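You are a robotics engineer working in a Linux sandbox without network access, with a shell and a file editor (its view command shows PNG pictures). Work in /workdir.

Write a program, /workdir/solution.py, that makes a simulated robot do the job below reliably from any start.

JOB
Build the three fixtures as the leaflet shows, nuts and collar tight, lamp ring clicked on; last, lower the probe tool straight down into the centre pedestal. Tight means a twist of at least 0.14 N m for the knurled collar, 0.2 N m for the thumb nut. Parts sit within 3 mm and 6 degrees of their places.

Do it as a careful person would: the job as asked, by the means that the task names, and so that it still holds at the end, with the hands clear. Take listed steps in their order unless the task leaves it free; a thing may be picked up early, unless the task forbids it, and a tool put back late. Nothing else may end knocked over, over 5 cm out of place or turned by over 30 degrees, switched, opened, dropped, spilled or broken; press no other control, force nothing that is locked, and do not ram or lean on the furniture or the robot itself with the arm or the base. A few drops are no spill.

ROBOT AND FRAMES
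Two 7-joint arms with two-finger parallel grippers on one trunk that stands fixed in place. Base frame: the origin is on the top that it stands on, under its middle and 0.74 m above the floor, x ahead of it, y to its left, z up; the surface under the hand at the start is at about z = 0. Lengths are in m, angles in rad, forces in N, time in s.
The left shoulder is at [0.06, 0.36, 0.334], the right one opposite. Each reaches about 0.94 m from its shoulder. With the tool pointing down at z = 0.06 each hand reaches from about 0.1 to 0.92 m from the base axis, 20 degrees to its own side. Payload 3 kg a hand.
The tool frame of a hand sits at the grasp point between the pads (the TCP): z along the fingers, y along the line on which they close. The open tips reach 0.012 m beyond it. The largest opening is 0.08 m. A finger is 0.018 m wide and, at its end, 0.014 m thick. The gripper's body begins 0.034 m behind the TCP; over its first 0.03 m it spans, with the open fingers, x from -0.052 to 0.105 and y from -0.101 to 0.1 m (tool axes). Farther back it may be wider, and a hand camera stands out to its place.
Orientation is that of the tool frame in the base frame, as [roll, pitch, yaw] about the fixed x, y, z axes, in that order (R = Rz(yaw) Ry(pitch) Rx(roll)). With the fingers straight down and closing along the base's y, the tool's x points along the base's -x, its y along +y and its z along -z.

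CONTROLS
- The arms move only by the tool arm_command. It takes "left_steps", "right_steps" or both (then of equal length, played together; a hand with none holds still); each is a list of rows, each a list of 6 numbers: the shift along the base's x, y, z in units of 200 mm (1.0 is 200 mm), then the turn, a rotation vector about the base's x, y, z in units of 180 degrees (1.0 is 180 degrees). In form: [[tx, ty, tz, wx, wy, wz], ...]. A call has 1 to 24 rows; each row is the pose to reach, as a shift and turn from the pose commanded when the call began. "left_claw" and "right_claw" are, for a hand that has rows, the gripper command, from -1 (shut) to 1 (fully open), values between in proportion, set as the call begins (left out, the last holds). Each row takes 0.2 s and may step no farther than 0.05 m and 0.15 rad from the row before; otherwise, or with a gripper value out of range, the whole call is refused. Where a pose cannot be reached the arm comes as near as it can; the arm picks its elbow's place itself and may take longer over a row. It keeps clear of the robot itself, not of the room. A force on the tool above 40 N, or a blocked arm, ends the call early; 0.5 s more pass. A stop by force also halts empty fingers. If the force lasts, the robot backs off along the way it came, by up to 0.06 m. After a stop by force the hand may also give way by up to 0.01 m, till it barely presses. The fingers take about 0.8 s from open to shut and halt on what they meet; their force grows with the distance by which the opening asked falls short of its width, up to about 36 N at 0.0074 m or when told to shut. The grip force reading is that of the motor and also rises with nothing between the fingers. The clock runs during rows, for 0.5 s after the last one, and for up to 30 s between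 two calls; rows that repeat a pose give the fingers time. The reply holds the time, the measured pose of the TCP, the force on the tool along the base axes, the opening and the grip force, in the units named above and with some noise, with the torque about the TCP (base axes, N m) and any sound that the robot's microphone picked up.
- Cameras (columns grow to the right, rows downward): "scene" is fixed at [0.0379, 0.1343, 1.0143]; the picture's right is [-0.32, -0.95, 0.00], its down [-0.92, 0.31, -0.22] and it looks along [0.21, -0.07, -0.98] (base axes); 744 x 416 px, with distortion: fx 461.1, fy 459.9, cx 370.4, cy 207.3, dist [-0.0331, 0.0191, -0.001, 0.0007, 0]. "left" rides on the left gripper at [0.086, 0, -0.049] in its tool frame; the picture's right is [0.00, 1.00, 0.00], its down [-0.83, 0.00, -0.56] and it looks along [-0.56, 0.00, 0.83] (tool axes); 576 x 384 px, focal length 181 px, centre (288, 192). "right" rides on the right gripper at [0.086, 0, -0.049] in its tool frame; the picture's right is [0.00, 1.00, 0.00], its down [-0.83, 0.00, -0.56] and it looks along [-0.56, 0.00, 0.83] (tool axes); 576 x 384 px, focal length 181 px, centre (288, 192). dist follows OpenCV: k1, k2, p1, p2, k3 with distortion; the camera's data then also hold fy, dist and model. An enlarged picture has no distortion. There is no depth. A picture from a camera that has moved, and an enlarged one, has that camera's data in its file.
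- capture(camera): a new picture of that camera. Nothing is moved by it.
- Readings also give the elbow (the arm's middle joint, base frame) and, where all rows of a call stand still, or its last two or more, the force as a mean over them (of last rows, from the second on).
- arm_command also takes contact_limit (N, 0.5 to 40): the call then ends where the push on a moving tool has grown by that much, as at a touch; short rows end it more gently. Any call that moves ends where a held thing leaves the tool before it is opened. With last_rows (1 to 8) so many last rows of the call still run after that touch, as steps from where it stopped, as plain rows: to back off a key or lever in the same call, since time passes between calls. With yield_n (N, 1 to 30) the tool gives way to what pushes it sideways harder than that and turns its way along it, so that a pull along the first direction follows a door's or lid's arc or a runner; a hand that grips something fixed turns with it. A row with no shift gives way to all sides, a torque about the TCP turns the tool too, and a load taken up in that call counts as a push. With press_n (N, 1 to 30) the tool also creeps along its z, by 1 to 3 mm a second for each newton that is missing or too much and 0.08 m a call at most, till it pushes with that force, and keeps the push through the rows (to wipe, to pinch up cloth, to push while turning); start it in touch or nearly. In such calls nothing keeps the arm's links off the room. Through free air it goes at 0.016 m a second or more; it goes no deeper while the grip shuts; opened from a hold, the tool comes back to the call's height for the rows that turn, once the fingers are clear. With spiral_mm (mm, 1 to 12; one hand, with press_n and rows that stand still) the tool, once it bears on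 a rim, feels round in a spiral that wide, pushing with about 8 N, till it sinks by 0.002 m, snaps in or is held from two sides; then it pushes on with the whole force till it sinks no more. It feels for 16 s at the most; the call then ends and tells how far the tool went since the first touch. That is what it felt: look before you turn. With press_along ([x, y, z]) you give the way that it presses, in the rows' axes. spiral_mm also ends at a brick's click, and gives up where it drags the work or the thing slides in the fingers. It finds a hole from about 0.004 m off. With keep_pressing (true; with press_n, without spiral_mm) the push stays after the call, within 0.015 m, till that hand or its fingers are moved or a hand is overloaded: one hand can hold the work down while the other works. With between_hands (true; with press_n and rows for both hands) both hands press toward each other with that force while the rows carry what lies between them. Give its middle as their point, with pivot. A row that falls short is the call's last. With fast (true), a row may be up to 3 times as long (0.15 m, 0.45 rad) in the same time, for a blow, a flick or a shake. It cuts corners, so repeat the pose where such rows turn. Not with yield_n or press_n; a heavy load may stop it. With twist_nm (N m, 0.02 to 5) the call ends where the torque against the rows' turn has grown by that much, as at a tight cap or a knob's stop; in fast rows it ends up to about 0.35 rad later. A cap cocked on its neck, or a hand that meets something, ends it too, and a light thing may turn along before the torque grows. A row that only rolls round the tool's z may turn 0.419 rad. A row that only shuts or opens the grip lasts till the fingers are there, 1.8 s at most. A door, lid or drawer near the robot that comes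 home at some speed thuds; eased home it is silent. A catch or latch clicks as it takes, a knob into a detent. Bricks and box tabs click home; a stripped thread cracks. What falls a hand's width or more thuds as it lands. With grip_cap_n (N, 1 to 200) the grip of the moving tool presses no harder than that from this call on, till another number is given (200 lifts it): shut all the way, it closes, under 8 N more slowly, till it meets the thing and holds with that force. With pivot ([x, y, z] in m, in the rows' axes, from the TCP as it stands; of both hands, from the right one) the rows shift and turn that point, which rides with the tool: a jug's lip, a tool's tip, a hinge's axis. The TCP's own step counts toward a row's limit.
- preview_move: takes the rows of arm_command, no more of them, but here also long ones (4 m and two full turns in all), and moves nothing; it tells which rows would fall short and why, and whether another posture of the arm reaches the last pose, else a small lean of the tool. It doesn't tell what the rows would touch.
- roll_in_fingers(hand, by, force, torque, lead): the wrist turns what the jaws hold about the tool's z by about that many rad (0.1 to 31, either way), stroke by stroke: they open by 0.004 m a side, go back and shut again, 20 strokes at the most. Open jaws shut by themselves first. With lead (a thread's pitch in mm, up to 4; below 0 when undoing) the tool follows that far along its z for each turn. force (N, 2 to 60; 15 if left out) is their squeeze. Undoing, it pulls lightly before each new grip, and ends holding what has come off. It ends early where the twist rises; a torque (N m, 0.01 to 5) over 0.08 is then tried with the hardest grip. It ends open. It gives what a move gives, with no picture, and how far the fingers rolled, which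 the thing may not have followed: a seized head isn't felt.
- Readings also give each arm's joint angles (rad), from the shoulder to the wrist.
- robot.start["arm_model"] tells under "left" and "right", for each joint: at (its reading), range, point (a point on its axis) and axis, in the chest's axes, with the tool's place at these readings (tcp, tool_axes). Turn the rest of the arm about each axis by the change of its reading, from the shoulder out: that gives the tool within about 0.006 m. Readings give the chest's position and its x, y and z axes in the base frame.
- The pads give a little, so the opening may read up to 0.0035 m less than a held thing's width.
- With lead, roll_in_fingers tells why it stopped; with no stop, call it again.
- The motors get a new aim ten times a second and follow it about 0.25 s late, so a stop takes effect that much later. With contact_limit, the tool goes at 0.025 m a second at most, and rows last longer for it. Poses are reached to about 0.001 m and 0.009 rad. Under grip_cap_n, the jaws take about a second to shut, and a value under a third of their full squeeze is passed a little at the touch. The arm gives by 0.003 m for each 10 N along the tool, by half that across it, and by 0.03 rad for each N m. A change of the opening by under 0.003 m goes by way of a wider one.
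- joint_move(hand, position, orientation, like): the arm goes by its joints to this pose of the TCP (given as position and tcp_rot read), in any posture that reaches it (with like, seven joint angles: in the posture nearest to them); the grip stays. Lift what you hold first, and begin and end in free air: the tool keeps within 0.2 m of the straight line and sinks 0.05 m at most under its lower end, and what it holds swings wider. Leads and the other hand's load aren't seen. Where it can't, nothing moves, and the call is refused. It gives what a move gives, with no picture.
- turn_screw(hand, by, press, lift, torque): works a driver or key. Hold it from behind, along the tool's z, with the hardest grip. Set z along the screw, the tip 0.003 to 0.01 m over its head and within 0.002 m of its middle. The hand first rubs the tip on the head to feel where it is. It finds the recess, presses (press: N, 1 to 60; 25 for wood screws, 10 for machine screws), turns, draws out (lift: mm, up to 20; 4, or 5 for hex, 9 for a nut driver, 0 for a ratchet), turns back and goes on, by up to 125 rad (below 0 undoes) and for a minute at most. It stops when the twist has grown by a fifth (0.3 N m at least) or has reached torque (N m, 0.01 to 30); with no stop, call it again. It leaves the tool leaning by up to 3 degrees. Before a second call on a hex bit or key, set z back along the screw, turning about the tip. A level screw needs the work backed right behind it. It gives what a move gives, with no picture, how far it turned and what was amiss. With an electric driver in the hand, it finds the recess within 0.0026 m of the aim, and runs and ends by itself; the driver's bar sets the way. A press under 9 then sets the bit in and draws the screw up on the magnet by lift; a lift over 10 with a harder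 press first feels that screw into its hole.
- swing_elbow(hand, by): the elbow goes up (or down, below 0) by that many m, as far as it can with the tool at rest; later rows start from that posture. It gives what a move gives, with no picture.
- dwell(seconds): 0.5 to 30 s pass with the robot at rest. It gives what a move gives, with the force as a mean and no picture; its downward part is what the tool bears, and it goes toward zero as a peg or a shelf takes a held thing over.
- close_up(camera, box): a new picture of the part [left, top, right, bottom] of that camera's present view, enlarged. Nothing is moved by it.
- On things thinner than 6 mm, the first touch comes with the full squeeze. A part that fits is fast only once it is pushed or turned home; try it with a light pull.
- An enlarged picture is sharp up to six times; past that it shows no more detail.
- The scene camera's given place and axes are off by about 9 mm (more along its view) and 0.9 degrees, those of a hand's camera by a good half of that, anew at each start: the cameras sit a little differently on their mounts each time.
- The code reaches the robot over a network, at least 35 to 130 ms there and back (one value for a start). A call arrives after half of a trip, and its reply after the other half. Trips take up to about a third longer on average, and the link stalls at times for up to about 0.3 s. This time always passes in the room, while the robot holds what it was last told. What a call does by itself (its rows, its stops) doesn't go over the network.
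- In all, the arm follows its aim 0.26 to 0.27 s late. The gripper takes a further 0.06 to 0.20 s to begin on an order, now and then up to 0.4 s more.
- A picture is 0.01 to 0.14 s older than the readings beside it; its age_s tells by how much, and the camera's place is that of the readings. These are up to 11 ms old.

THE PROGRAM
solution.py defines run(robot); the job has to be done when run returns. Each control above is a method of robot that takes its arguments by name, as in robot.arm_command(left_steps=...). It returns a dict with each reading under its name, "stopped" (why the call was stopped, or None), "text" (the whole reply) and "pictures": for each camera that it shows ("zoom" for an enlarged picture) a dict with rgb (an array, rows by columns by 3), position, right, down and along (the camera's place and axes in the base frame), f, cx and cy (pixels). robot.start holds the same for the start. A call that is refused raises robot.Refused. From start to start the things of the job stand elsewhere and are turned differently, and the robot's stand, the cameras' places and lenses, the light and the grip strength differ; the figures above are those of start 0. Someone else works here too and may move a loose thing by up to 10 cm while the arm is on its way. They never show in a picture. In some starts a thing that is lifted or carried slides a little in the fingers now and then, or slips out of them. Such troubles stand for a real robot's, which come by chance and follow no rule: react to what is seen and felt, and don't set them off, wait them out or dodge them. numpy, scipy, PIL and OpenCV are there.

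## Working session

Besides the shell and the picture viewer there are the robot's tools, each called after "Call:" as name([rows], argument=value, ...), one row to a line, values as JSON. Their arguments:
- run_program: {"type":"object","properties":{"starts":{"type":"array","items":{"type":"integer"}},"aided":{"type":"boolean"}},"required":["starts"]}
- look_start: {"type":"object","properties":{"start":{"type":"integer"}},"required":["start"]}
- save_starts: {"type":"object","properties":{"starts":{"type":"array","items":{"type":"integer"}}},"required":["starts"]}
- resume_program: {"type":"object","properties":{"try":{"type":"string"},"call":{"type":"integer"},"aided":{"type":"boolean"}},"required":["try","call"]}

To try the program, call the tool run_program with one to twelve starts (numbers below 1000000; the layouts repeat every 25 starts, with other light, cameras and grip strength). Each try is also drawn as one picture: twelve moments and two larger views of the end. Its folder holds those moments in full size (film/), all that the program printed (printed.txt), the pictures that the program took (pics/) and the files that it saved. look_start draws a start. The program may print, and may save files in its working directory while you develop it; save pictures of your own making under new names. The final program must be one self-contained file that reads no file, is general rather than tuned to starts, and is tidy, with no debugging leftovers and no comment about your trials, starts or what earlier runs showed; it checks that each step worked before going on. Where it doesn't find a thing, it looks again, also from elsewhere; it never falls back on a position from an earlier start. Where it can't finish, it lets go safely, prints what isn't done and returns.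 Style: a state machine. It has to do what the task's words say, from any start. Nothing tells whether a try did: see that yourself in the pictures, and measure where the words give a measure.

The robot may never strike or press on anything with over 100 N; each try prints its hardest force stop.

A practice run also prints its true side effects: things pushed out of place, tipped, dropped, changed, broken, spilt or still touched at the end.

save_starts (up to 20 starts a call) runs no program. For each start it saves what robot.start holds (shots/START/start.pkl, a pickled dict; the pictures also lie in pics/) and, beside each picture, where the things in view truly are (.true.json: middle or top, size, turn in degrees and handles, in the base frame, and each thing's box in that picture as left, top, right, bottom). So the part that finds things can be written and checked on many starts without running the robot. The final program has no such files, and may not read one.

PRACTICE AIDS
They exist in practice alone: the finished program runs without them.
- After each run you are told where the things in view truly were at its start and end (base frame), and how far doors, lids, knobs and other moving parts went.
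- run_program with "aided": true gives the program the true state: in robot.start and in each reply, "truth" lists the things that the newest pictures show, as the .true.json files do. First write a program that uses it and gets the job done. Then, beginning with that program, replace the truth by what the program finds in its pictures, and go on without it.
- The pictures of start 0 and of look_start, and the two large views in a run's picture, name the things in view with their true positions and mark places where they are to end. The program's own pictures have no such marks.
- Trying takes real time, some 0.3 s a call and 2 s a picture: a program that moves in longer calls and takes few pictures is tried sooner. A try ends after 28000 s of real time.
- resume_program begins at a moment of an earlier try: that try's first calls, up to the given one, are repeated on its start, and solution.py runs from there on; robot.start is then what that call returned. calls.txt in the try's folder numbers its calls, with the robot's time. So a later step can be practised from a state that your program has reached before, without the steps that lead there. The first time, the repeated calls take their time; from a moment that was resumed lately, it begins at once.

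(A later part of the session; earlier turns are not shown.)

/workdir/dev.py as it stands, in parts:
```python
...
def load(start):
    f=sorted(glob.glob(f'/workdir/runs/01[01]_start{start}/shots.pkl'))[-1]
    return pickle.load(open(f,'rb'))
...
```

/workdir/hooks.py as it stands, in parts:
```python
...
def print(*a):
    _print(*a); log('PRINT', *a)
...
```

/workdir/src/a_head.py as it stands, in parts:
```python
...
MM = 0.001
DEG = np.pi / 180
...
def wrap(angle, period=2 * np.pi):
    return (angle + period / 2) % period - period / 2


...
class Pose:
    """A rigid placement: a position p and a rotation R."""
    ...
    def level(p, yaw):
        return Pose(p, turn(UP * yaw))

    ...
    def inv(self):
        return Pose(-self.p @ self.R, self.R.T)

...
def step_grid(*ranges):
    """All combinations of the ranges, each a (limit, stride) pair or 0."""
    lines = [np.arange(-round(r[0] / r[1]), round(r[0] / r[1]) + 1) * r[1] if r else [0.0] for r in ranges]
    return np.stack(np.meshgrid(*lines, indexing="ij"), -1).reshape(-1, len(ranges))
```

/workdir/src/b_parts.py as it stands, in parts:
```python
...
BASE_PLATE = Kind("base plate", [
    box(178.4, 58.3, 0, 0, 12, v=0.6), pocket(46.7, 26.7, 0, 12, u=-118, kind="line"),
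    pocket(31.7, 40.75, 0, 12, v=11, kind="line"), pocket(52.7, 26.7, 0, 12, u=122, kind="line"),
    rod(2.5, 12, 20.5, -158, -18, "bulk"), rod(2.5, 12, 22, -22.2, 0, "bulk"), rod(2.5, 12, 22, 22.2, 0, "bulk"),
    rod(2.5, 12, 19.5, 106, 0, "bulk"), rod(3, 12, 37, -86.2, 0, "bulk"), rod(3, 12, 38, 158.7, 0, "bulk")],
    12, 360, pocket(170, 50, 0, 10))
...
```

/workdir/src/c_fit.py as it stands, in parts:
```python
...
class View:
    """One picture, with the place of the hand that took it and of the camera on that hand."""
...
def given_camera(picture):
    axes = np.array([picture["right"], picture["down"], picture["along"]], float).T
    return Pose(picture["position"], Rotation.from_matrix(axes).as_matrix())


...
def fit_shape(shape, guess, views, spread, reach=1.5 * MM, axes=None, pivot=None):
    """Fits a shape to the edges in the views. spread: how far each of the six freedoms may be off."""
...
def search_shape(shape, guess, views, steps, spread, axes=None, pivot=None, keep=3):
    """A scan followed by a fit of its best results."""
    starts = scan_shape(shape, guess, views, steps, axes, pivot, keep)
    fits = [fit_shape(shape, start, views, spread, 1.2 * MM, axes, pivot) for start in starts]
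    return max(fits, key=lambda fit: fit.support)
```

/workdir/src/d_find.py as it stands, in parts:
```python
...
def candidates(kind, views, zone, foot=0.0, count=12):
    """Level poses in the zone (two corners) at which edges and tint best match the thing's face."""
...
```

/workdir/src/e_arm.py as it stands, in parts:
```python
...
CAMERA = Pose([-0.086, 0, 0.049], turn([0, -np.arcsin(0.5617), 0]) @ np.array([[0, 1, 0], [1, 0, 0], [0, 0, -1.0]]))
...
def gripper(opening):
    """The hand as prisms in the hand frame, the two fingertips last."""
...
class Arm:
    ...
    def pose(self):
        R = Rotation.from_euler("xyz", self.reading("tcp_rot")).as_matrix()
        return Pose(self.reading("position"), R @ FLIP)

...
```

```bash
cd /workdir && cat src/c_fit.py src/d_find.py
```

```text
# ---------------------------------------------------------------- pictures and edge fitting

class View:
    """One picture, with the place of the hand that took it and of the camera on that hand."""

    def __init__(self, picture, hand, mount, blockers=()):
        self.f = picture["f"]
        self.middle = np.array([picture["cx"], picture["cy"]]) - 0.5
        self.size = np.array(picture["rgb"].shape[1::-1])
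        self.hand, self.camera = hand, hand * mount
        self.blockers = list(blockers)
        self.smooth = cv2.GaussianBlur(picture["rgb"].astype(np.float32), (0, 0), 0.8)
        self.grey = np.median(np.log(self.smooth[::6, ::6].reshape(-1, 3) + 8), 0)

    def behind(self, blockers):
        """The same view, with more things (pose, shape) in the way."""
        view = copy(self)
        view.blockers = self.blockers + blockers
        return view

    def project(self, points, camera=None):
        q = (camera or self.camera).to_local(points)
        depth = np.maximum(q[..., 2], 1e-3)
        return self.middle + self.f * q[..., :2] / depth[..., None], depth

    def inside(self, pixels, margin=2):
        return ((pixels >= margin) & (pixels <= self.size - 1 - margin)).all(-1)

    def sample(self, pixels, image=None):
        pixels = np.clip(pixels, -9, 9999).astype(np.float32)
        flat = pixels.reshape(len(pixels), -1, 2)
        image = self.smooth if image is None else image
        found = cv2.remap(image, flat, None, cv2.INTER_LINEAR, borderMode=cv2.BORDER_REPLICATE)
        return found.reshape(pixels.shape[:-1] + image.shape[2:])

    def on_plane(self, pixels, z):
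        rays = np.c_[(np.atleast_2d(pixels) - self.middle) / self.f, np.ones(len(np.atleast_2d(pixels)))]
        rays = rays @ self.camera.R.T
        return self.camera.p + rays * ((z - self.camera.p[2]) / rays[:, 2:])


def given_camera(picture):
    axes = np.array([picture["right"], picture["down"], picture["along"]], float).T
    return Pose(picture["position"], Rotation.from_matrix(axes).as_matrix())


RAY_STEPS = np.array([1.2, 2.2, 3.5, 5, 7, 10, 13, 17, 21, 26, 32, 38, 45, 53, 62, 72]) * MM


def hidden(points, eye, pose, shape, margin):
    """Which points the shape at this pose hides from the eye."""
    samples = points[:, None] + unit(eye - points)[:, None] * RAY_STEPS[:, None]
    local = pose.to_local(samples)
    covered = np.zeros(len(points), bool)
    for prism in bodies(shape):
        covered |= prism.distance(local).min(1) < margin
    return covered


def visible_edges(shape, pose, view, spacing):
    """The shape's edge points that the view sees: points and tangents (part frame), prism numbers."""
    eye = pose.to_local(view.camera.p)
    points, tangents, owners = [], [], []
    for number, prism in enumerate(shape):
        if prism.kind == "bulk":
            continue
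        xy, normals = prism.outline(spacing)
        along = np.c_[-normals[:, 1], normals[:, 0], np.zeros(len(xy))]
        facing = ((eye[:2] - xy) * normals).sum(1) > 0.15 * np.abs(eye[2] - prism.low)
        every = np.ones(len(xy), bool)
        rings = [(prism.high, every if eye[2] > prism.high else facing & (prism.kind == "solid"))]
        if prism.kind == "solid":
            rings.append((prism.low, facing if eye[2] > prism.low else every))
            fine, outward = prism.outline(0.15 * MM if prism.corner > 0.4 * MM else spacing)
            if (np.abs(eye[:2] - prism.centre) > prism.half).any():
                ahead = prism.centre - eye[:2]
                rays = fine - eye[:2]
                bearing = np.arctan2(rays @ [-ahead[1], ahead[0]], rays @ ahead)
                heights = np.arange(prism.low + 0.8 * MM, prism.high - 0.7 * MM, spacing)
                if np.linalg.norm(ahead) > 0.3 * abs(eye[2] - prism.high):
                    for k in (bearing.argmin(), bearing.argmax()):
                        points.append(np.c_[np.tile(fine[k], (len(heights), 1)), heights])
                        tangents.append(np.tile(UP, (len(heights), 1)))
                        owners.append(np.full(len(heights), number))
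        for z, keep in rings:
            points.append(np.c_[xy, np.full(len(xy), z)][keep])
            tangents.append(along[keep])
            owners.append(np.full(keep.sum(), number))
    points, tangents, owners = np.vstack(points), np.vstack(tangents), np.concatenate(owners)
    world = pose.to_world(points)
    recessed = np.array([prism.kind == "rim" for prism in shape])[owners] & (distance(shape, points) < -MM)
    keep = view.inside(view.project(world)[0], 4) & (recessed | ~hidden(world, view.camera.p, pose, shape, -0.25 * MM))
    for other_pose, other_shape in view.blockers:
        keep &= ~hidden(world, view.camera.p, other_pose, other_shape, 0.5 * MM)
    return points[keep], tangents[keep], owners[keep]


class Edges:
    """The edge strength across each visible edge point of a shape in one view."""

    def __init__(self, shape, pose, view, reach, spacing):
        self.view = view
        self.points, tangents, self.owners = visible_edges(shape, pose, view, spacing)
        if len(self.points) == 0:
            return
        world = pose.to_world(self.points)
        self.pixels, depth = view.project(world)
        along = unit(view.project(world + tangents @ pose.R.T * 0.1 * MM)[0] - self.pixels + 1e-9)
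        self.normals = along[:, ::-1] * [1, -1]
        self.scale = depth / view.f
        width = min(reach / np.median(self.scale) + 1.5, 110)
        self.offsets = np.arange(-round(2 * width), round(2 * width) + 1) / 2
        wide = np.arange(-round(2 * width) - 6, round(2 * width) + 7) / 2
        spots = self.pixels[:, None] + wide[:, None] * self.normals[:, None]
        profile = sum(view.sample(spots + k * along[:, None]) for k in (-1.5, 0, 1.5)) / 3
        before, after = profile[:, 3:-9], profile[:, 9:-3]
        self.response = np.linalg.norm(after - before, axis=-1)
        level = np.maximum(np.linalg.norm(before, axis=-1), np.linalg.norm(after, axis=-1))
        self.strength = self.response / (level + 40)
        printed = np.array([prism.kind == "line" for prism in shape])[self.owners]
        if printed.any():
            grey = profile[printed].mean(-1)
            self.response[printed] = (grey[:, :-12] + grey[:, 12:]) / 2 - grey[:, 6:-6]
            sides = np.minimum(grey[:, :-12], grey[:, 12:])
            self.strength[printed] = np.maximum(sides - grey[:, 6:-6], 0) / (sides + 25)
        self.strength[~view.inside(spots[:, 6:-6])] = 0

    def match(self, reach):
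        """For each point the best edge near it: its pixel and how much it counts."""
        r, rows = self.response, np.arange(len(self.points))
        peak = np.zeros(r.shape, bool)
        peak[:, 1:-1] = (r[:, 1:-1] >= r[:, :-2]) & (r[:, 1:-1] > r[:, 2:])
        distance = self.offsets * self.scale[:, None]
        width = np.maximum(reach, 1.5 * self.scale)[:, None]
        merit = peak * self.strength / (self.strength + 0.25) * np.exp(-(distance / width) ** 2)
        k = np.clip(merit.argmax(1), 1, r.shape[1] - 2)
        left, top, right = r[rows, k - 1], r[rows, k], r[rows, k + 1]
        nudge = np.clip((left - right) / np.minimum(2 * (left - 2 * top + right), -1e-6), -0.5, 0.5)
        self.found = self.pixels + (self.offsets[k] + nudge / 2)[:, None] * self.normals
        self.weight = np.clip((self.strength[rows, k] - 0.025) / 0.07, 0, 1) * peak[rows, k]

    def errors(self, pose, camera=None):
        pixels = self.view.project(pose.to_world(self.points), camera)[0]
        return ((pixels - self.found) * self.normals).sum(1) * self.scale


def nudged(pose, step, axes, pivot):
    """The pose shifted and turned by a step of six numbers, given along axes and about a pivot."""
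    R = turn(axes @ step[3:])
    return Pose(pivot + R @ (pose.p - pivot) + axes @ step[:3], R @ pose.R)


class Fit:
    """A fitted pose, with the share of the expected edges that the pictures confirm."""

    def __init__(self, pose, support, count):
        self.pose, self.support, self.count = pose, support, count


def fit_shape(shape, guess, views, spread, reach=1.5 * MM, axes=None, pivot=None):
    """Fits a shape to the edges in the views. spread: how far each of the six freedoms may be off."""
    axes = np.eye(3) if axes is None else axes
    pivot = guess.p if pivot is None else pivot
    spread = np.maximum(np.array(spread, float), 1e-7)
    spacing = np.clip(shape_size(shape) / 25, 0.6 * MM, 5 * MM)
    step = np.zeros(6)
    reaches = [r for r in np.array([5, 3, 2, 1.2, 0.8]) * MM if r < reach]
    for reach in [reach] + reaches + [0.5 * MM, 0.4 * MM]:
        pose = nudged(guess, step, axes, pivot)
        sets = [Edges(shape, pose, view, 1.5 * reach, spacing) for view in views]
        sets = [edges for edges in sets if len(edges.points)]
        if not sets:
            return Fit(guess, 0.0, 0)
        for edges in sets:
            edges.match(reach)
        weight = np.concatenate([edges.weight for edges in sets])
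        pixel = np.concatenate([edges.scale for edges in sets])

        def errors(trial):
            placed = nudged(guess, trial, axes, pivot)
            return np.concatenate([edges.errors(placed) for edges in sets])

        error = errors(step)
        slope = np.array([errors(step + 1e-5 * e) - error for e in np.eye(6)]).T / 1e-5
        noise = np.maximum(reach / 2.5, 0.6 * pixel)
        change = np.zeros(6)
        for _ in range(6):
            w = 0.15 * weight / (noise ** 2 + (error + slope @ change) ** 2)
            system = slope.T @ (slope * w[:, None]) + np.diag(spread ** -2)
            change = np.linalg.solve(system, -slope.T @ (w * error) - step / spread ** 2)
        step = step + change
    close = np.abs(errors(step)) < np.maximum(0.45 * MM, 1.1 * pixel)
    return Fit(nudged(guess, step, axes, pivot), float(np.mean(close * np.minimum(2 * weight, 1))), len(close))


def scan_shape(shape, guess, views, steps, axes=None, pivot=None, keep=1):
    """Tries many small steps (rows of six numbers) and returns the poses whose edges match best."""
    axes = np.eye(3) if axes is None else axes
    pivot = guess.p if pivot is None else pivot
    size = shape_size(shape)
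    score = np.zeros(len(steps))
    for view in views:
        points, tangents, _ = visible_edges(shape, guess, view, max(size / 14, MM))
        if len(points) == 0:
            continue
        world = guess.to_world(points)
        pixels, depth = view.project(world)
        along = unit(view.project(world + tangents @ guess.R.T * 0.1 * MM)[0] - pixels + 1e-9)
        doubled = np.c_[along[:, 1] ** 2 - along[:, 0] ** 2, -2 * along[:, 0] * along[:, 1]]
        field = edge_field(view.smooth, max(0.45 * MM * view.f / np.median(depth), 0.7))
        for rotation in np.unique(steps[:, 3:], axis=0):
            chosen = np.flatnonzero((steps[:, 3:] == rotation).all(1))
            turned = nudged(guess, np.r_[0, 0, 0, rotation], axes, pivot).to_world(points)
            spots = view.project(turned + (steps[chosen, :3] @ axes.T)[:, None])[0]
            agree = (view.sample(spots, field) * doubled).sum(-1) * view.inside(spots, 0)
            score[chosen] += np.maximum(agree, 0).mean(1)
    weights = np.array([1, 1, 1, size, size, size])
    best = []
    while len(best) < keep and score.max() > -1:
        k = score.argmax()
        best.append(nudged(guess, steps[k], axes, pivot))
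        score[np.linalg.norm((steps - steps[k]) * weights, axis=1) < 2.2 * MM] = -1
    return best or [guess]


def edge_field(image, blur):
    """Edge direction at each pixel as a doubled angle, its length saturating with contrast."""
    gx, gy = (cv2.Sobel(image, cv2.CV_32F, *d, ksize=3, scale=0.125) for d in ((1, 0), (0, 1)))
    xx, yy, xy = (gx * gx).sum(-1), (gy * gy).sum(-1), (gx * gy).sum(-1)
    floor = (0.03 * np.linalg.norm(image, axis=-1) + 1.5) ** 2
    field = np.dstack([xx - yy, 2 * xy]) / (xx + yy + floor)[..., None]
    return cv2.GaussianBlur(field.astype(np.float32), (0, 0), blur)


def search_shape(shape, guess, views, steps, spread, axes=None, pivot=None, keep=3):
    """A scan followed by a fit of its best results."""
    starts = scan_shape(shape, guess, views, steps, axes, pivot, keep)
    fits = [fit_shape(shape, start, views, spread, 1.2 * MM, axes, pivot) for start in starts]
    return max(fits, key=lambda fit: fit.support)


# ---------------------------------------------------------------- searching the table

def tint_match(kind, colours, view):
    """How well colours (0 to 255) agree with the kind's tint, from 0 to 1."""
    logs = np.log(colours + 8) - view.grey
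    tints = logs[..., ::2] - logs[..., 1:2]
    if not kind.tint.any():
        return np.clip(2 - np.linalg.norm(tints, axis=-1) / 0.16, 0, 1)
    way = unit(kind.tint)
    along, across = tints @ way, np.abs(tints @ [-way[1], way[0]])
    return np.clip(along / (0.25 * kind.tint @ way), 0, 1) * np.clip(2 - across / (0.22 * np.abs(along) + 0.02), 0, 1)


def tint_share(kind, pose, views):
    """The share of the thing's surface that shows its colour."""
    xy = kind.paint.outline(kind.size / 8)[0]
    points = pose.to_world(np.c_[xy, np.full(len(xy), kind.paint.high)])
    shares = [np.zeros(1)]
    for view in views:
        pixels = view.project(points)[0]
        shares.append(tint_match(kind, view.sample(pixels), view)[view.inside(pixels)])
    return np.concatenate(shares).mean()


def flatten(kind, views, z, low, high, pitch):
    """Edge directions and tint of the views on the level plane at height z; rows run along x."""
    xs, ys = (np.arange(low[k], high[k], pitch) for k in (0, 1))
    grid = np.stack(np.broadcast_arrays(xs[:, None], ys[None, :], z), -1)
    layers = np.zeros((3,) + grid.shape[:2], np.float32)
    for view in views:
        pixels = view.project(grid)[0]
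        seen = view.inside(pixels, -0.5)
        if seen.any():
            image = view.sample(pixels)
            layers[:2, seen] = edge_field(image, 1.1)[seen].T
            layers[2, seen] = tint_match(kind, image[seen], view)
    return layers


def template(kind, yaw, pitch):
    """What the layers of flatten() hold at the thing's face."""
    half = int(kind.size / pitch) + 2
    kernel = np.zeros((2 * half + 1, 2 * half + 1, 3), np.float32)
    R = turn(UP * yaw)[:2, :2]
    face = [p.outline(pitch / 2) for p in kind.shape if p.kind != "bulk" and abs(p.high - kind.face) < 2 * MM]
    points, normals = (np.vstack(x) @ R.T for x in zip(*face))
    doubled = np.c_[normals[:, 1] ** 2 - normals[:, 0] ** 2, 2 * normals[:, 0] * normals[:, 1]]
    np.add.at(kernel[..., :2], tuple(np.round(points / pitch + half).astype(int).T), doubled / len(points))
    points = kind.paint.outline(pitch)[0] @ R.T
    np.add.at(kernel[..., 2], tuple(np.round(points / pitch + half).astype(int).T), 0.5 / len(points))
    return kernel


def candidates(kind, views, zone, foot=0.0, count=12):
    """Level poses in the zone (two corners) at which edges and tint best match the thing's face."""
    pitch = MM if kind.size < 25 * MM else 1.5 * MM if kind.size < 90 * MM else 3 * MM
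    low, high = np.min(zone, 0) - kind.size, np.max(zone, 0) + kind.size
    layers = flatten(kind, views, foot + kind.face, low, high, pitch)
    yaws = np.arange(0, kind.period, 2.5 * pitch / kind.size) if kind.period else np.zeros(1)
    best, best_yaw = np.zeros(layers.shape[1:]), np.zeros(layers.shape[1:])
    for yaw in yaws:
        kernel = template(kind, yaw, pitch)
        score = sum(cv2.filter2D(layers[k], -1, kernel[..., k], borderType=cv2.BORDER_CONSTANT) for k in range(3))
        best_yaw[score > best] = yaw
        best = np.maximum(best, score)
    radius = int(0.3 * kind.size / pitch) + 2
    for _ in range(count):
        i, j = np.unravel_index(best.argmax(), best.shape)
        if best[i, j] < 0.5:
            return
        yield Pose.level(np.r_[low + np.array([i, j]) * pitch, foot], best_yaw[i, j])
        best[max(i - radius, 0):i + radius + 1, max(j - radius, 0):j + radius + 1] = 0


def clashes(kind, pose, things):
    """Whether a thing at this pose would stand in, or right under, one of the others."""
    points = pose.to_world(kind.skin[::3])
    for other in things:
        local = other.pose.to_local(points)
        if other.kind is LEAFLET:
            inside = (np.abs(local[:, 0]) < 0.215) & (local[:, 2] < 0)
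        else:
            inside = distance(other.kind.shape, local) < -2 * MM
        if inside.mean() > 0.08:
            return True
    return False


def half_turns(kind, pose):
    return [pose, pose * Pose.level((0, 0, 0), np.pi)] if kind.period > np.pi else [pose]


def find_loose(kind, views, zone, things, foot=0.0):
    """The best fit of a loose part that rests at the height foot, or None."""
    spread = [3 * MM, 3 * MM, 0.2 * MM, 0.002, 0.002, 0.1]
    if kind is STEEL:
        spread[2:5] = 10 * MM, 0.3, 0.3
    starts = (pose for pose in candidates(kind, views, zone, foot)
              if tint_share(kind, pose, views) > 0.5 and not clashes(kind, pose, things))
    fits = []
    for start in islice(starts, 3):
        fits += [fit_shape(kind.shape, pose, views, spread, 2 * MM) for pose in half_turns(kind, start)]
        if max(fit.support for fit in fits) > 0.72:
            break
    return max((fit for fit in fits if fit.support > 0.42), key=lambda fit: fit.support, default=None)


def find_rack(kind, views, zone, things):
    """The best fit of a rack together with what it holds, or None."""
    shape = kind.shape + [prism for part, u, z in SLOTS.get(kind, ()) for prism in moved(part.shape, u, z)]
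    steps = step_grid((27 * MM, 1.5 * MM), (18 * MM, 1.5 * MM), 0, 0, 0, (3 * DEG, 1.5 * DEG))
    starts = (pose for pose in candidates(kind, views, zone)
              if tint_share(kind, pose, views) > 0.25 and not clashes(kind, pose, things))
    fits = [search_shape(shape, start * Pose.level((0, 0, 0), yaw), views, steps,
                         [3 * MM, 3 * MM, 0.2 * MM, 0.002, 0.002, 0.05], start.R, keep=1)
            for start in islice(starts, 2) for yaw in ((0, np.pi) if kind in SLOTS else (0,))]
    return max((fit for fit in fits if fit.support > 0.4), key=lambda fit: fit.support, default=None)


def find_leaflet(views, plate):
    """The best fit of the leaflet, which stands beyond the base plate and faces the robot."""
    guess = plate * Pose((0, 0.17, 0), turn([LEAFLET_SLOPE, 0, 0]))
    steps = step_grid((0.2, 4 * MM), (0.075, 3 * MM), 0, 0, 0, (18 * DEG, DEG))
    spread = [5 * MM, 5 * MM, 0.3 * MM, 0.02, 0.002, 0.03]
    starts = scan_shape(LEAFLET.shape, guess, views, steps, plate.R, keep=4)
    return max((fit_shape(LEAFLET.shape, start, views, spread, 4 * MM, plate.R) for start in starts), key=lambda fit: fit.support)


def calibrate(views, plate):
    """Where the camera sits on its mount and where the base plate lies, from views of the plate's lines."""
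    sets = []
    for view in views:
        steps = step_grid((18 * MM, 1.5 * MM), (18 * MM, 1.5 * MM), (8 * MM, 4 * MM), 0, 0, 0)
        fit = search_shape(BASE_PLATE.shape, plate, [view], steps, [0.01, 0.01, 0.01, 0.02, 0.02, 0.03], pivot=view.hand.p * [1, 1, 0])
        if fit.support > 0.45:
            edges = Edges(BASE_PLATE.shape, fit.pose, view, MM, 3 * MM)
            edges.match(0.5 * MM)
            edges.weight *= (np.abs(edges.errors(fit.pose)) < 0.4 * MM) * np.where(edges.owners > 0, 1, 0.1)
            sets.append(edges)
    if len(sets) < len(views) - 1:
        return None
    spread = np.array([8 * MM] * 3 + [DEG] * 3 + [20 * MM, 20 * MM, 0.2 * MM, 0.1 * DEG, 0.1 * DEG, 3 * DEG])

    def placed(x):
        return CAMERA * Pose(x[:3], turn(x[3:6])), nudged(plate, x[6:], np.eye(3), plate.p)

    def errors(x):
        mount, pose = placed(x)
        misses = [e.errors(pose, e.view.hand * mount) * e.weight / np.linalg.norm(e.weight) for e in sets]
        return np.r_[np.concatenate(misses) / (0.12 * MM), x / spread]

    solved = least_squares(errors, np.zeros(12), x_scale=spread)
    return placed(solved.x)
```

View /workdir/runs/028_start3/film.png

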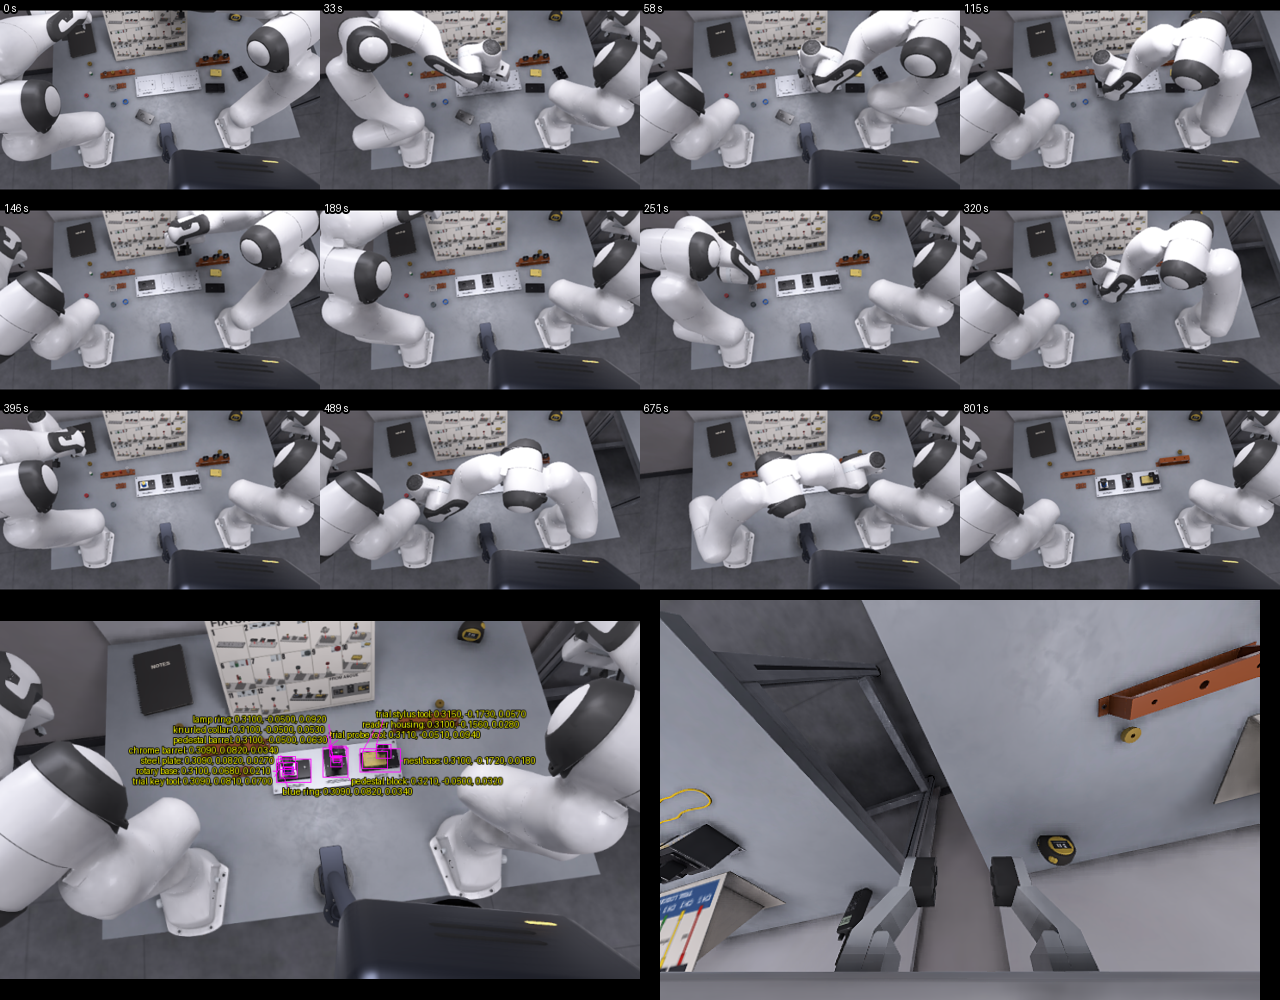

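```bash
cd /workdir && ls runs/028_start0/ runs/028_start0/pics | head -60; cat dev.py | head -60; cat mont.py
```

```text
runs/028_start0/:
calls.txt
film
film.png
log.txt
pics
printed.txt
solution.py

runs/028_start0/pics:
000_left.json
000_left.png
000_right.json
000_right.png
000_scene.json
000_scene.png
002_zoom.json
002_zoom.png
003_zoom.json
003_zoom.png
004_zoom.json
004_zoom.png
005_zoom.json
005_zoom.png
006_left.json
006_left.png
009_zoom.json
009_zoom.png
010_zoom.json
010_zoom.png
011_zoom.json
011_zoom.png
012_zoom.json
012_zoom.png
013_right.json
013_right.png
018_zoom.json
018_zoom.png
021_zoom.json
021_zoom.png
023_zoom.json
023_zoom.png
026_zoom.json
026_zoom.png
028_zoom.json
028_zoom.png
"""helpers for offline work"""
import pickle,glob,os
from PIL import Image
from mont import mont
_src=''.join(open(f).read() for f in sorted(glob.glob('/workdir/src/[a-y]_*.py')))
exec(compile(_src,'solution_src','exec'))
np.set_printoptions(precision=2,suppress=True,linewidth=200)
def overlay(view,items,gamma=0.7,crop=None,scale=1,size=None):
    im=(255*(view.smooth/255)**gamma).astype(np.uint8)
    if scale!=1: im=cv2.resize(im,None,fx=scale,fy=scale,interpolation=cv2.INTER_CUBIC)
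    allp=[]
    for shape,pose in items:
        e=Edges(shape,pose,view,0.6*MM,np.clip(shape_size(shape)/25,0.6*MM,3*MM))
        if not len(e.points): continue
        e.match(0.4*MM); ok=(np.abs(e.errors(pose))<np.maximum(0.45*MM,1.1*e.scale))&(e.weight>0.25)
        allp.append(e.pixels)
        for p,o in zip(e.pixels,ok):
            cv2.circle(im,tuple(int(round(x*16)) for x in (p+.5)*scale-.5),12,(0,255,0) if o else (255,0,255),-1,cv2.LINE_AA,4)
    I=Image.fromarray(im)
    if crop and allp:
        a=np.vstack(allp)*scale; lo=a.min(0)-crop; hi=a.max(0)+crop
        I=I.crop((int(max(lo[0],0)),int(max(lo[1],0)),int(min(hi[0],I.width)),int(min(hi[1],I.height))))
    if size:
        k=min(size[0]/I.width,size[1]/I.height); I=I.resize((int(I.width*k),int(I.height*k)),Image.LANCZOS)
    return I.rotate(180)
def show(P): return '(%.1f %.1f %.1f yaw %.1f tilt %.1f)'%(*(P.p*1000),P.yaw/DEG,P.tilt/DEG)
import json
def load(start):
    f=sorted(glob.glob(f'/workdir/runs/01[01]_start{start}/shots.pkl'))[-1]
    return pickle.load(open(f,'rb'))
class FakeArm(Arm):
    def __init__(s,S,h):
        s.hand=h; s.side=1 if h=='left' else -1; s.mount=CAMERA; s.S=[x for x in S if x['hand']==h]
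        for x in s.S:
            seen=given_camera(x['pic'])*CAMERA.inv()
            x['shot']=Shot(x['pic'],Pose(x['read'] if 'read' in x else seen.p-x['bias'],seen.R),x['opening'])
        s.shots=[x['shot'] for x in s.S if x['tag'] in('full','cal')]; s.match_readings()
    def views(s,tag): return [s.view(x['shot']) for x in s.S if x['tag']==tag]
def arms(st):
    S=load(st); A={h:FakeArm(S,h) for h in HANDS}
    f=f'/workdir/cache/mounts{st}.pkl'
    if os.path.exists(f):
        M=pickle.load(open(f,'rb'))
        for h in HANDS: A[h].mount=Pose(*M[h])
    return A
def truth(start):
    T={}
    for f in glob.glob(f'/workdir/shots/{start}/pics/*.true.json'):
        for t in json.load(open(f))['things']: T[t['name']+(('L' if t['centre'][1]>0 else 'R') if 'nut' in t['name'] else '')]=t
    return T
import sys
from PIL import Image, ImageDraw
def mont(files,out,cols=2,scale=1.0,labels=True):
    ims=[Image.open(f).convert('RGB') if isinstance(f,str) else f for f in files]
    ims=[i.resize((int(i.width*scale),int(i.height*scale)),Image.LANCZOS) for i in ims]
    w=max(i.width for i in ims);h=max(i.height for i in ims)
    rows=(len(ims)+cols-1)//cols
    M=Image.new('RGB',(w*cols,h*rows))
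    for k,i in enumerate(ims):
        M.paste(i,((k%cols)*w,(k//cols)*h))
        if labels and isinstance(files[k],str): ImageDraw.Draw(M).text(((k%cols)*w+3,(k//cols)*h+3),files[k].split('/')[-1] if 'shots' not in files[k] else files[k],fill=(255,255,0))
    M.save(out)
if __name__=='__main__':
    mont(sys.argv[4:],sys.argv[1],int(sys.argv[2]),float(sys.argv[3]))
```

```bash
cd /workdir && python3 mont.py v/a.png 2 1 runs/028_start0/pics/006_left.png runs/028_start0/pics/013_right.png runs/028_start0/pics/000_scene.png; cat runs/028_start0/pics/006_left.json; cat runs/028_start0/pics/000_scene.json; ls shots
```

```text
{"position": [0.3114, 0.2707, 0.3601], "right": [-0.0018, 1.0, -0.0008], "down": [0.9693, 0.002, 0.2457], "along": [0.2457, -0.0003, -0.9693], "f": 181.1, "cx": 288.0, "cy": 192.0, "age_s": 0.052}{"position": [0.0379, 0.1343, 1.0143], "right": [-0.3201, -0.9474, 0.0], "down": [-0.9242, 0.3123, -0.2196], "along": [0.2081, -0.0703, -0.9756], "f": 461.1, "cx": 370.4, "cy": 207.3, "fy": 459.9, "dist": [-0.0331, 0.0191, -0.001, 0.0007, 0], "model": "radial", "age_s": 0.097}0
1
10
11
2
3
4
5
6
7
8
9
```

View /workdir/v/a.png

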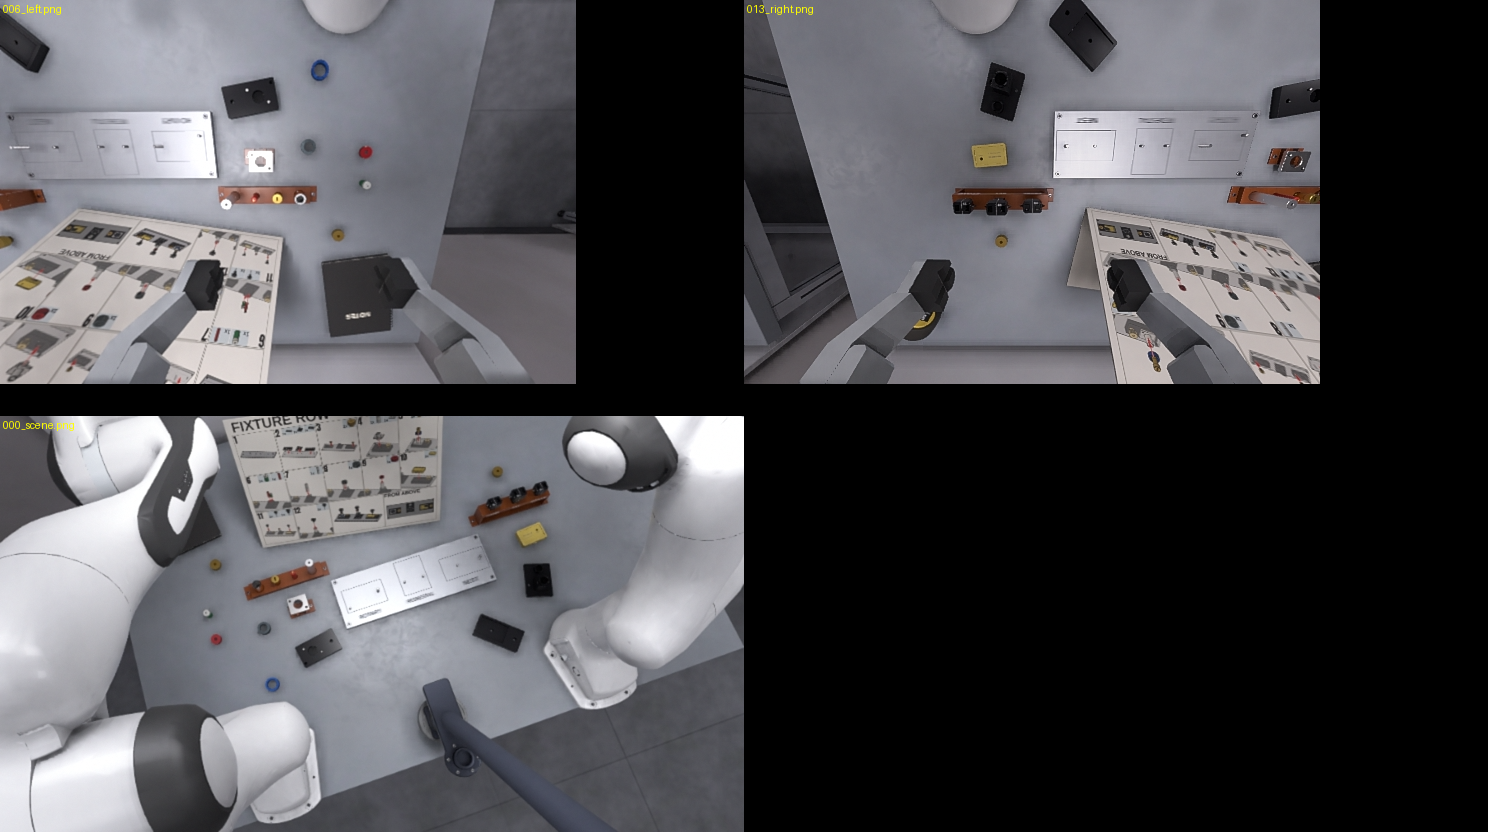

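```bash
cd /workdir && cat > t5.py <<'E'
from dev import *
import sys,time
def pic(f):
    d=json.load(open(f[:-4]+'.json')); d['rgb']=np.array(Image.open(f).convert('RGB')); return d
def view(f):
    p=pic(f); hand=given_camera(p)*CAMERA.inv(); return View(p,hand,CAMERA,[(hand,gripper(0.08))])
def overviews():
    for d in sorted(glob.glob('runs/0[12]*_start*')):
        fs=[f for f in sorted(glob.glob(d+'/pics/*.png')) if f.endswith(('left.png','right.png')) and '000_' not in f][:2]
        if len(fs)==2: yield d,[view(f) for f in fs]
if __name__=='__main__':
  for d,vs in overviews():
    out=d
    for v in vs:
        fits=[fit_shape(BASE_PLATE.shape,pose,[v],[0.01,0.01,0,0,0,0.05],6*MM) for pose in islice(candidates(BASE_PLATE,[v],np.array([(0.15,-0.3),(0.5,0.3)])),4)]
        out+=' | '+' '.join('%.2f(%d,%d,%d)'%(f.support,*f.pose.p[:2]*1000,f.pose.yaw/DEG) for f in fits)
    print(out)
E
OPENBLAS_NUM_THREADS=1 python3 t5.py
```

```text
runs/010_start0 | 0.52(312,-46,-89) 0.52(529,80,81) 0.22(319,65,87) 0.21(320,165,-93) | 0.55(310,-50,-89) 0.22(319,-262,-85) 0.34(514,7,79) 0.30(310,-110,-89)
runs/010_start1 | 0.38(313,-39,88) 0.28(316,104,-91) 0.27(318,167,-91) 0.28(555,-65,91) | 0.74(307,-49,-89) 0.48(556,-164,-87) 0.29(312,-200,-87) 0.40(307,-113,-89)
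runs/011_start10 | 0.58(311,-42,-89) 0.36(532,128,87) 0.35(311,69,90) 0.30(313,170,-91) | 0.46(309,-52,-89) 0.36(523,56,87) 0.26(531,154,89) 0.18(320,-263,-84)
runs/011_start11 | 0.74(310,-48,-89) 0.35(309,100,-89) 0.24(316,165,-92) 0.40(310,20,-89) | 0.81(312,-46,-89) 0.35(313,-186,-89) 0.25(327,-256,96) 0.36(566,-57,94)
runs/011_start2 | 0.72(316,-41,-89) 0.32(315,89,-89) 0.42(524,92,84) 0.26(323,171,86) | 0.53(314,-59,-89) 0.28(316,49,-92) 0.34(518,38,-96) 0.27(314,-162,-89)
runs/011_start3 | 0.50(309,-50,-90) 0.35(552,53,91) 0.24(317,162,-93) 0.40(428,-46,-90) | 0.80(303,-47,-89) 0.25(314,-261,-85) 0.39(540,12,-87) 0.28(334,-189,89)
runs/011_start4 | 0.60(310,-41,-90) 0.35(312,68,89) 0.30(541,-44,75) 0.44(572,66,79) | 0.66(308,-59,-89) 0.30(308,41,90) 0.27(314,-206,93) 0.40(309,-124,90)
runs/011_start5 | 0.71(303,-48,-90) 0.31(308,101,-92) 0.28(428,-29,93) 0.28(312,165,-93) | 0.44(308,-48,-89) 0.45(523,5,95) 0.32(187,-80,-89) 0.43(510,152,95)
runs/011_start6 | 0.39(315,-39,-89) 0.33(314,104,-90) 0.25(321,167,-93) 0.26(314,23,-89) | 0.27(307,-46,-90) 0.19(320,-251,-85) 0.30(520,61,86) 0.30(538,160,-99)
runs/011_start7 | 0.62(314,-50,-89) 0.34(313,13,-89) 0.41(539,110,99) 0.25(323,103,-94) | 0.42(312,-50,-89) 0.18(314,-160,92) 0.21(319,-290,92) 0.40(431,-56,90)
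runs/011_start8 | 0.71(302,-47,-90) 0.29(311,102,-93) 0.29(311,167,-94) 0.26(321,308,-90) | 0.52(306,-56,-89) 0.34(305,48,-90) 0.31(520,-73,-83) 0.29(306,-203,-89)
runs/011_start9 | 0.71(302,-52,-89) 0.37(520,-159,-93) 0.34(525,-88,86) 0.35(303,59,90) | 0.54(307,-55,-89) 0.29(526,-186,-89) 0.24(315,-193,-84) 0.29(416,-165,86)
runs/015_start3 | 0.56(309,-49,-90) 0.33(549,52,91) 0.30(439,-48,92) 0.30(313,162,-91) | 0.77(303,-46,-89) 0.26(334,-189,89) 0.21(318,-258,96) 0.39(541,12,-87)
runs/017_start3 | 0.56(309,-49,-90) 0.33(549,52,91) 0.30(439,-48,92) 0.29(313,162,-91) | 0.68(303,-46,-89) 0.23(319,-257,96) 0.39(541,12,-87) 0.23(313,-187,-85)
runs/020_start5 | 0.79(303,-48,-90) 0.32(308,101,-92) 0.28(314,197,-94) 0.30(429,-46,93) | 0.41(308,-48,-89) 0.46(523,12,95) 0.39(515,83,-84) 0.42(510,152,95)
runs/021_start3 | 0.62(309,-49,-89) 0.34(549,52,91) 0.40(428,-45,-90) 0.29(311,56,89) | 0.70(303,-47,-89) 0.24(314,-187,-85) 0.39(541,11,-87) 0.23(319,-262,-84)
runs/024_start3 | 0.62(309,-49,-89) 0.34(549,52,91) 0.40(428,-45,-90) 0.29(311,56,89) | 0.70(303,-47,-89) 0.24(314,-187,-85) 0.39(541,11,-87) 0.22(319,-262,-84)
runs/025_start3 | 0.56(309,-49,-90) 0.43(428,-49,-89) 0.32(552,53,90) 0.24(317,162,-93) | 0.71(303,-47,-89) 0.24(314,-187,-85) 0.39(541,11,-87) 0.22(320,-257,95)
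runs/026_start3 | 0.56(309,-50,-90) 0.43(428,-49,-89) 0.32(552,53,90) 0.24(317,162,-93) | 0.64(303,-47,-89) 0.23(319,-262,-83) 0.39(541,12,-87) 0.22(313,-187,-85)
runs/028_start0 | 0.49(314,-46,90) 0.51(529,80,81) 0.25(313,69,89) 0.24(319,165,-93) | 0.66(310,-49,-90) 0.19(318,-262,-85) 0.34(514,7,78) 0.26(314,-202,-86)
runs/028_start3 | 0.56(309,-49,-90) 0.42(428,-49,-89) 0.33(552,53,90) 0.23(317,162,-93) | 0.70(303,-47,-89) 0.24(314,-187,-85) 0.40(541,11,-87) 0.23(320,-258,95)
```

```bash
cd /workdir && cat > t6.py <<'E'
from t5 import *
def find_plate(views):
    zone=np.array([(0.15,-0.3),(0.5,0.3)])
    steps = step_grid((15 * MM, 1.5 * MM), (15 * MM, 1.5 * MM), (8 * MM, 4 * MM), 0, 0, 0)
    out=[]
    for start in chain(*(islice(candidates(BASE_PLATE,[v],zone),2) for v in views)):
        pose=Pose.level(start.p, wrap(start.yaw + np.pi / 2, np.pi) - np.pi / 2)
        fits=[search_shape(BASE_PLATE.shape,pose,[v],steps,[0.01,0.01,0.01,0.02,0.02,0.03],keep=1) for v in views]
        out.append((fits[0].support,fits[1].support,*(fits[0].pose.p+fits[1].pose.p)[:2]*500))
    return out
for d,vs in overviews():
    t=time.time(); o=find_plate(vs)
    print(d[5:],' '.join('%.2f+%.2f(%d,%d)'%x for x in o),'%.1f'%(time.time()-t))
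E
OPENBLAS_NUM_THREADS=1 python3 t6.py
```

```text
010_start0 0.63+0.81(311,-47) 0.55+0.38(531,86) 0.63+0.81(311,-47) 0.43+0.26(318,-261) 10.1
010_start1 0.62+0.74(310,-49) 0.36+0.31(312,96) 0.62+0.74(310,-49) 0.33+0.46(560,-163) 10.1
011_start10 0.63+0.77(309,-46) 0.38+0.28(536,125) 0.63+0.77(309,-46) 0.42+0.37(533,52) 9.9
011_start11 0.74+0.86(311,-49) 0.30+0.37(315,99) 0.74+0.86(311,-49) 0.40+0.35(311,-192) 10.8
011_start2 0.71+0.75(315,-47) 0.26+0.30(318,95) 0.71+0.75(315,-47) 0.39+0.29(316,61) 10.6
011_start3 0.70+0.82(306,-47) 0.37+0.32(548,54) 0.70+0.82(306,-47) 0.27+0.24(318,-258) 11.2
011_start4 0.63+0.72(309,-52) 0.41+0.34(309,74) 0.63+0.72(309,-52) 0.39+0.31(309,33) 10.4
011_start5 0.72+0.71(305,-48) 0.33+0.39(308,100) 0.72+0.71(305,-48) 0.37+0.44(521,9) 8.9
011_start6 0.69+0.66(312,-48) 0.43+0.24(315,102) 0.69+0.66(312,-48) 0.24+0.21(323,-247) 11.2
011_start7 0.75+0.70(312,-48) 0.42+0.40(311,2) 0.75+0.70(312,-48) 0.38+0.33(312,-150) 11.9
011_start8 0.77+0.60(303,-52) 0.32+0.24(312,99) 0.77+0.60(303,-52) 0.31+0.27(308,52) 11.4
011_start9 0.74+0.77(304,-55) 0.47+0.33(531,-173) 0.74+0.77(304,-55) 0.28+0.33(525,-181) 16.1
015_start3 0.70+0.80(306,-47) 0.34+0.30(547,55) 0.70+0.80(306,-47) 0.30+0.27(325,-198) 18.7
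017_start3 0.70+0.71(306,-47) 0.34+0.30(549,59) 0.70+0.71(306,-47) 0.24+0.21(323,-255) 19.3
020_start5 0.79+0.72(305,-48) 0.34+0.31(315,96) 0.79+0.72(305,-48) 0.36+0.44(519,6) 15.2
021_start3 0.69+0.73(306,-47) 0.36+0.31(548,55) 0.69+0.73(306,-47) 0.23+0.25(316,-195) 16.5
024_start3 0.70+0.73(306,-47) 0.37+0.31(548,55) 0.70+0.73(306,-47) 0.23+0.26(316,-195) 17.6
025_start3 0.70+0.73(306,-46) 0.33+0.34(422,-46) 0.70+0.73(306,-46) 0.24+0.25(316,-198) 14.2
026_start3 0.70+0.67(306,-46) 0.33+0.34(422,-48) 0.70+0.67(306,-46) 0.23+0.19(319,-258) 13.3
028_start0 0.58+0.77(311,-47) 0.52+0.31(531,82) 0.59+0.77(311,-46) 0.36+0.24(319,-260) 13.5
028_start3 0.70+0.73(306,-46) 0.33+0.34(422,-46) 0.70+0.73(306,-46) 0.24+0.26(316,-198) 13.6
```

```bash
cd /workdir; ls -l --time-style=full-iso runs/028_start*/{log.txt,solution.py,film.png} | cut -c30-; tail -3 runs/028_start3/log.txt | cut -c1-100; grep -E "^S(197|196|195)" runs/028_start3/log.txt; grep -E "#(31[7-9]|32[0-2]) " runs/028_start3/log.txt | cut -c1-250; grep slid runs/028_start3/log.txt
```

```text
170 1970-01-01 00:00:00.000000000 +0000 runs/028_start0/film.png
931 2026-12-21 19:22:34.037214814 +0000 runs/028_start0/log.txt
247 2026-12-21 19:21:45.428707469 +0000 runs/028_start0/solution.py
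990 1970-01-01 00:00:00.000000000 +0000 runs/028_start3/film.png
355 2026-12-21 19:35:20.993241246 +0000 runs/028_start3/log.txt
247 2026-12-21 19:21:45.979756143 +0000 runs/028_start3/solution.py
   #438 t798 r0 joint_move  -> (467.4 -332.4 223.2 y35.0 t0.1) o28.4 F[-0.8, 0.2, 0.1] T[0.0, 0.03, 
   #439 t800 r0 joint_move  -> (359.9 -639.9 280.2 y-20.2 t0.3) o28.4 F[-0.8, 0.7, 0.2] T[-0.02, -0.
   #440 t801 r1   -> (360.0 -639.9 279.9 y-20.1 t0.3) o28.4 F[0.1, 0.3, 0.2] T[0.0, 0.03, 0.01] q[-0
S195 #436 CHECK probe tool real 808 
S196 #437 PLAN probe tool real 810 
S197 #437 NEXT_STEP  real 810 
   #317 t622 l2   -> (307.5 408.5 38.8 y14.8 t25.0) o21.7 F[0.5, -0.1, -0.7] T[0.01, 0.02, 0.04] q[-0.2,0.2,-0.0,2.9,0.0,0.6,0.0] 
   #318 t623 l0 joint_move  -> (393.5 426.0 38.3 y15.3 t25.0) o21.7 F[-0.1, -0.2, 0.3] T[0.02, 0.0, 0.01] q[-0.2,0.3,-0.0,2.6,0.0,0.7,0.0] 
   #319 preview ok
   #320 t624 l3   -> (388.7 425.6 29.8 y15.4 t24.9) o21.7 F[-0.1, 0.2, 0.7] T[0.01, -0.01, 0.0] q[-0.2,0.3,-0.0,2.6,0.0,0.7,0.0] 
  *#321 t627 l8  {'contact_limit': 3} -> (389.9 424.9 15.1 y15.4 t24.9) o21.7 F[-0.2, 0.1, 0.4] T[-0.02, 0.04, -0.01] q[-0.2,0.4,-0.0,2.6,0.1,0.6,0.0] stop row 8: the force on the tool passed its limit at 40 N (the readings are from after the stop)
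S139 #321 RELEASE lamp ring real 642 height -0.02
   #322 t628 l1  {'left_claw': -0.235} -> (390.0 424.8 15.0 y15.4 t24.9) o31.4 F[0.0, -0.1, 0.3] T[0.03, 0.01, -0.01] q[-0.2,0.4,-0.0,2.6,0.1,0.6,0.0] 
    slid 0.9060888290405273 0.9072390794754028 [ 0.37  0.36 -0.33] [-0.03  0.14  0.15]
    slid 0.8536851406097412 0.8454391956329346 [-0.18  0.2   0.19] [-0.1  -0.1   0.02]
    slid 0.9753086566925049 0.9751552939414978 [-0.41  0.35 -0.34] [-0.04  0.46 -0.02]
    slid 0.7160496711730957 0.8165178298950195 [ 2.85  0.62 -1.4 ] [ 0.81 -1.08  0.  ]
    slid 0.8805911540985107 0.8683367967605591 [-0.15  0.27  0.78] [-0.03 -0.64 -0.  ]
    slid 0.9574414491653442 0.9460788369178772 [ 0.93  0.54 -0.25] [ 0.94 -0.62  0.  ]
    slid 0.9590831398963928 0.9595049619674683 [ 0.88  0.31 -0.75] [-0.54  0.24  0.  ]
    slid 0.9388648271560669 0.9430448412895203 [ 1.26  0.25 -0.79] [ 0.24 -0.57  0.  ]
    slid 0.8781995177268982 0.9799436330795288 [ 1.75  0.43 -1.27] [0.05 2.07 0.  ]
    slid 0.9615752696990967 0.9620245695114136 [ 1.01  0.48 -0.73] [ 0.28 -0.14  0.  ]
    slid 0.9782273769378662 0.9790813326835632 [ 0.42  0.28 -0.22] [ 0.09 -0.2   0.  ]
    slid 0.7100263237953186 0.8607199192047119 [ 2.73  0.39 -1.88] [0.01 0.06 0.  ]
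    slid 0.917907178401947 0.9179558753967285 [ 0.33  0.2  -0.18] [ 0.05 -0.16  0.1 ]
    slid 0.8796595335006714 0.885066568851471 [-0.07  0.36 -0.45] [-0.15 -0.52 -0.  ]
    slid 0.9122070074081421 0.9274892807006836 [ 0.8   0.45 -0.47] [-0.26 -0.1   0.03]
    slid 0.9005149602890015 0.9131182432174683 [ 0.23  0.4  -0.24] [-0.19 -0.28  0.03]
```

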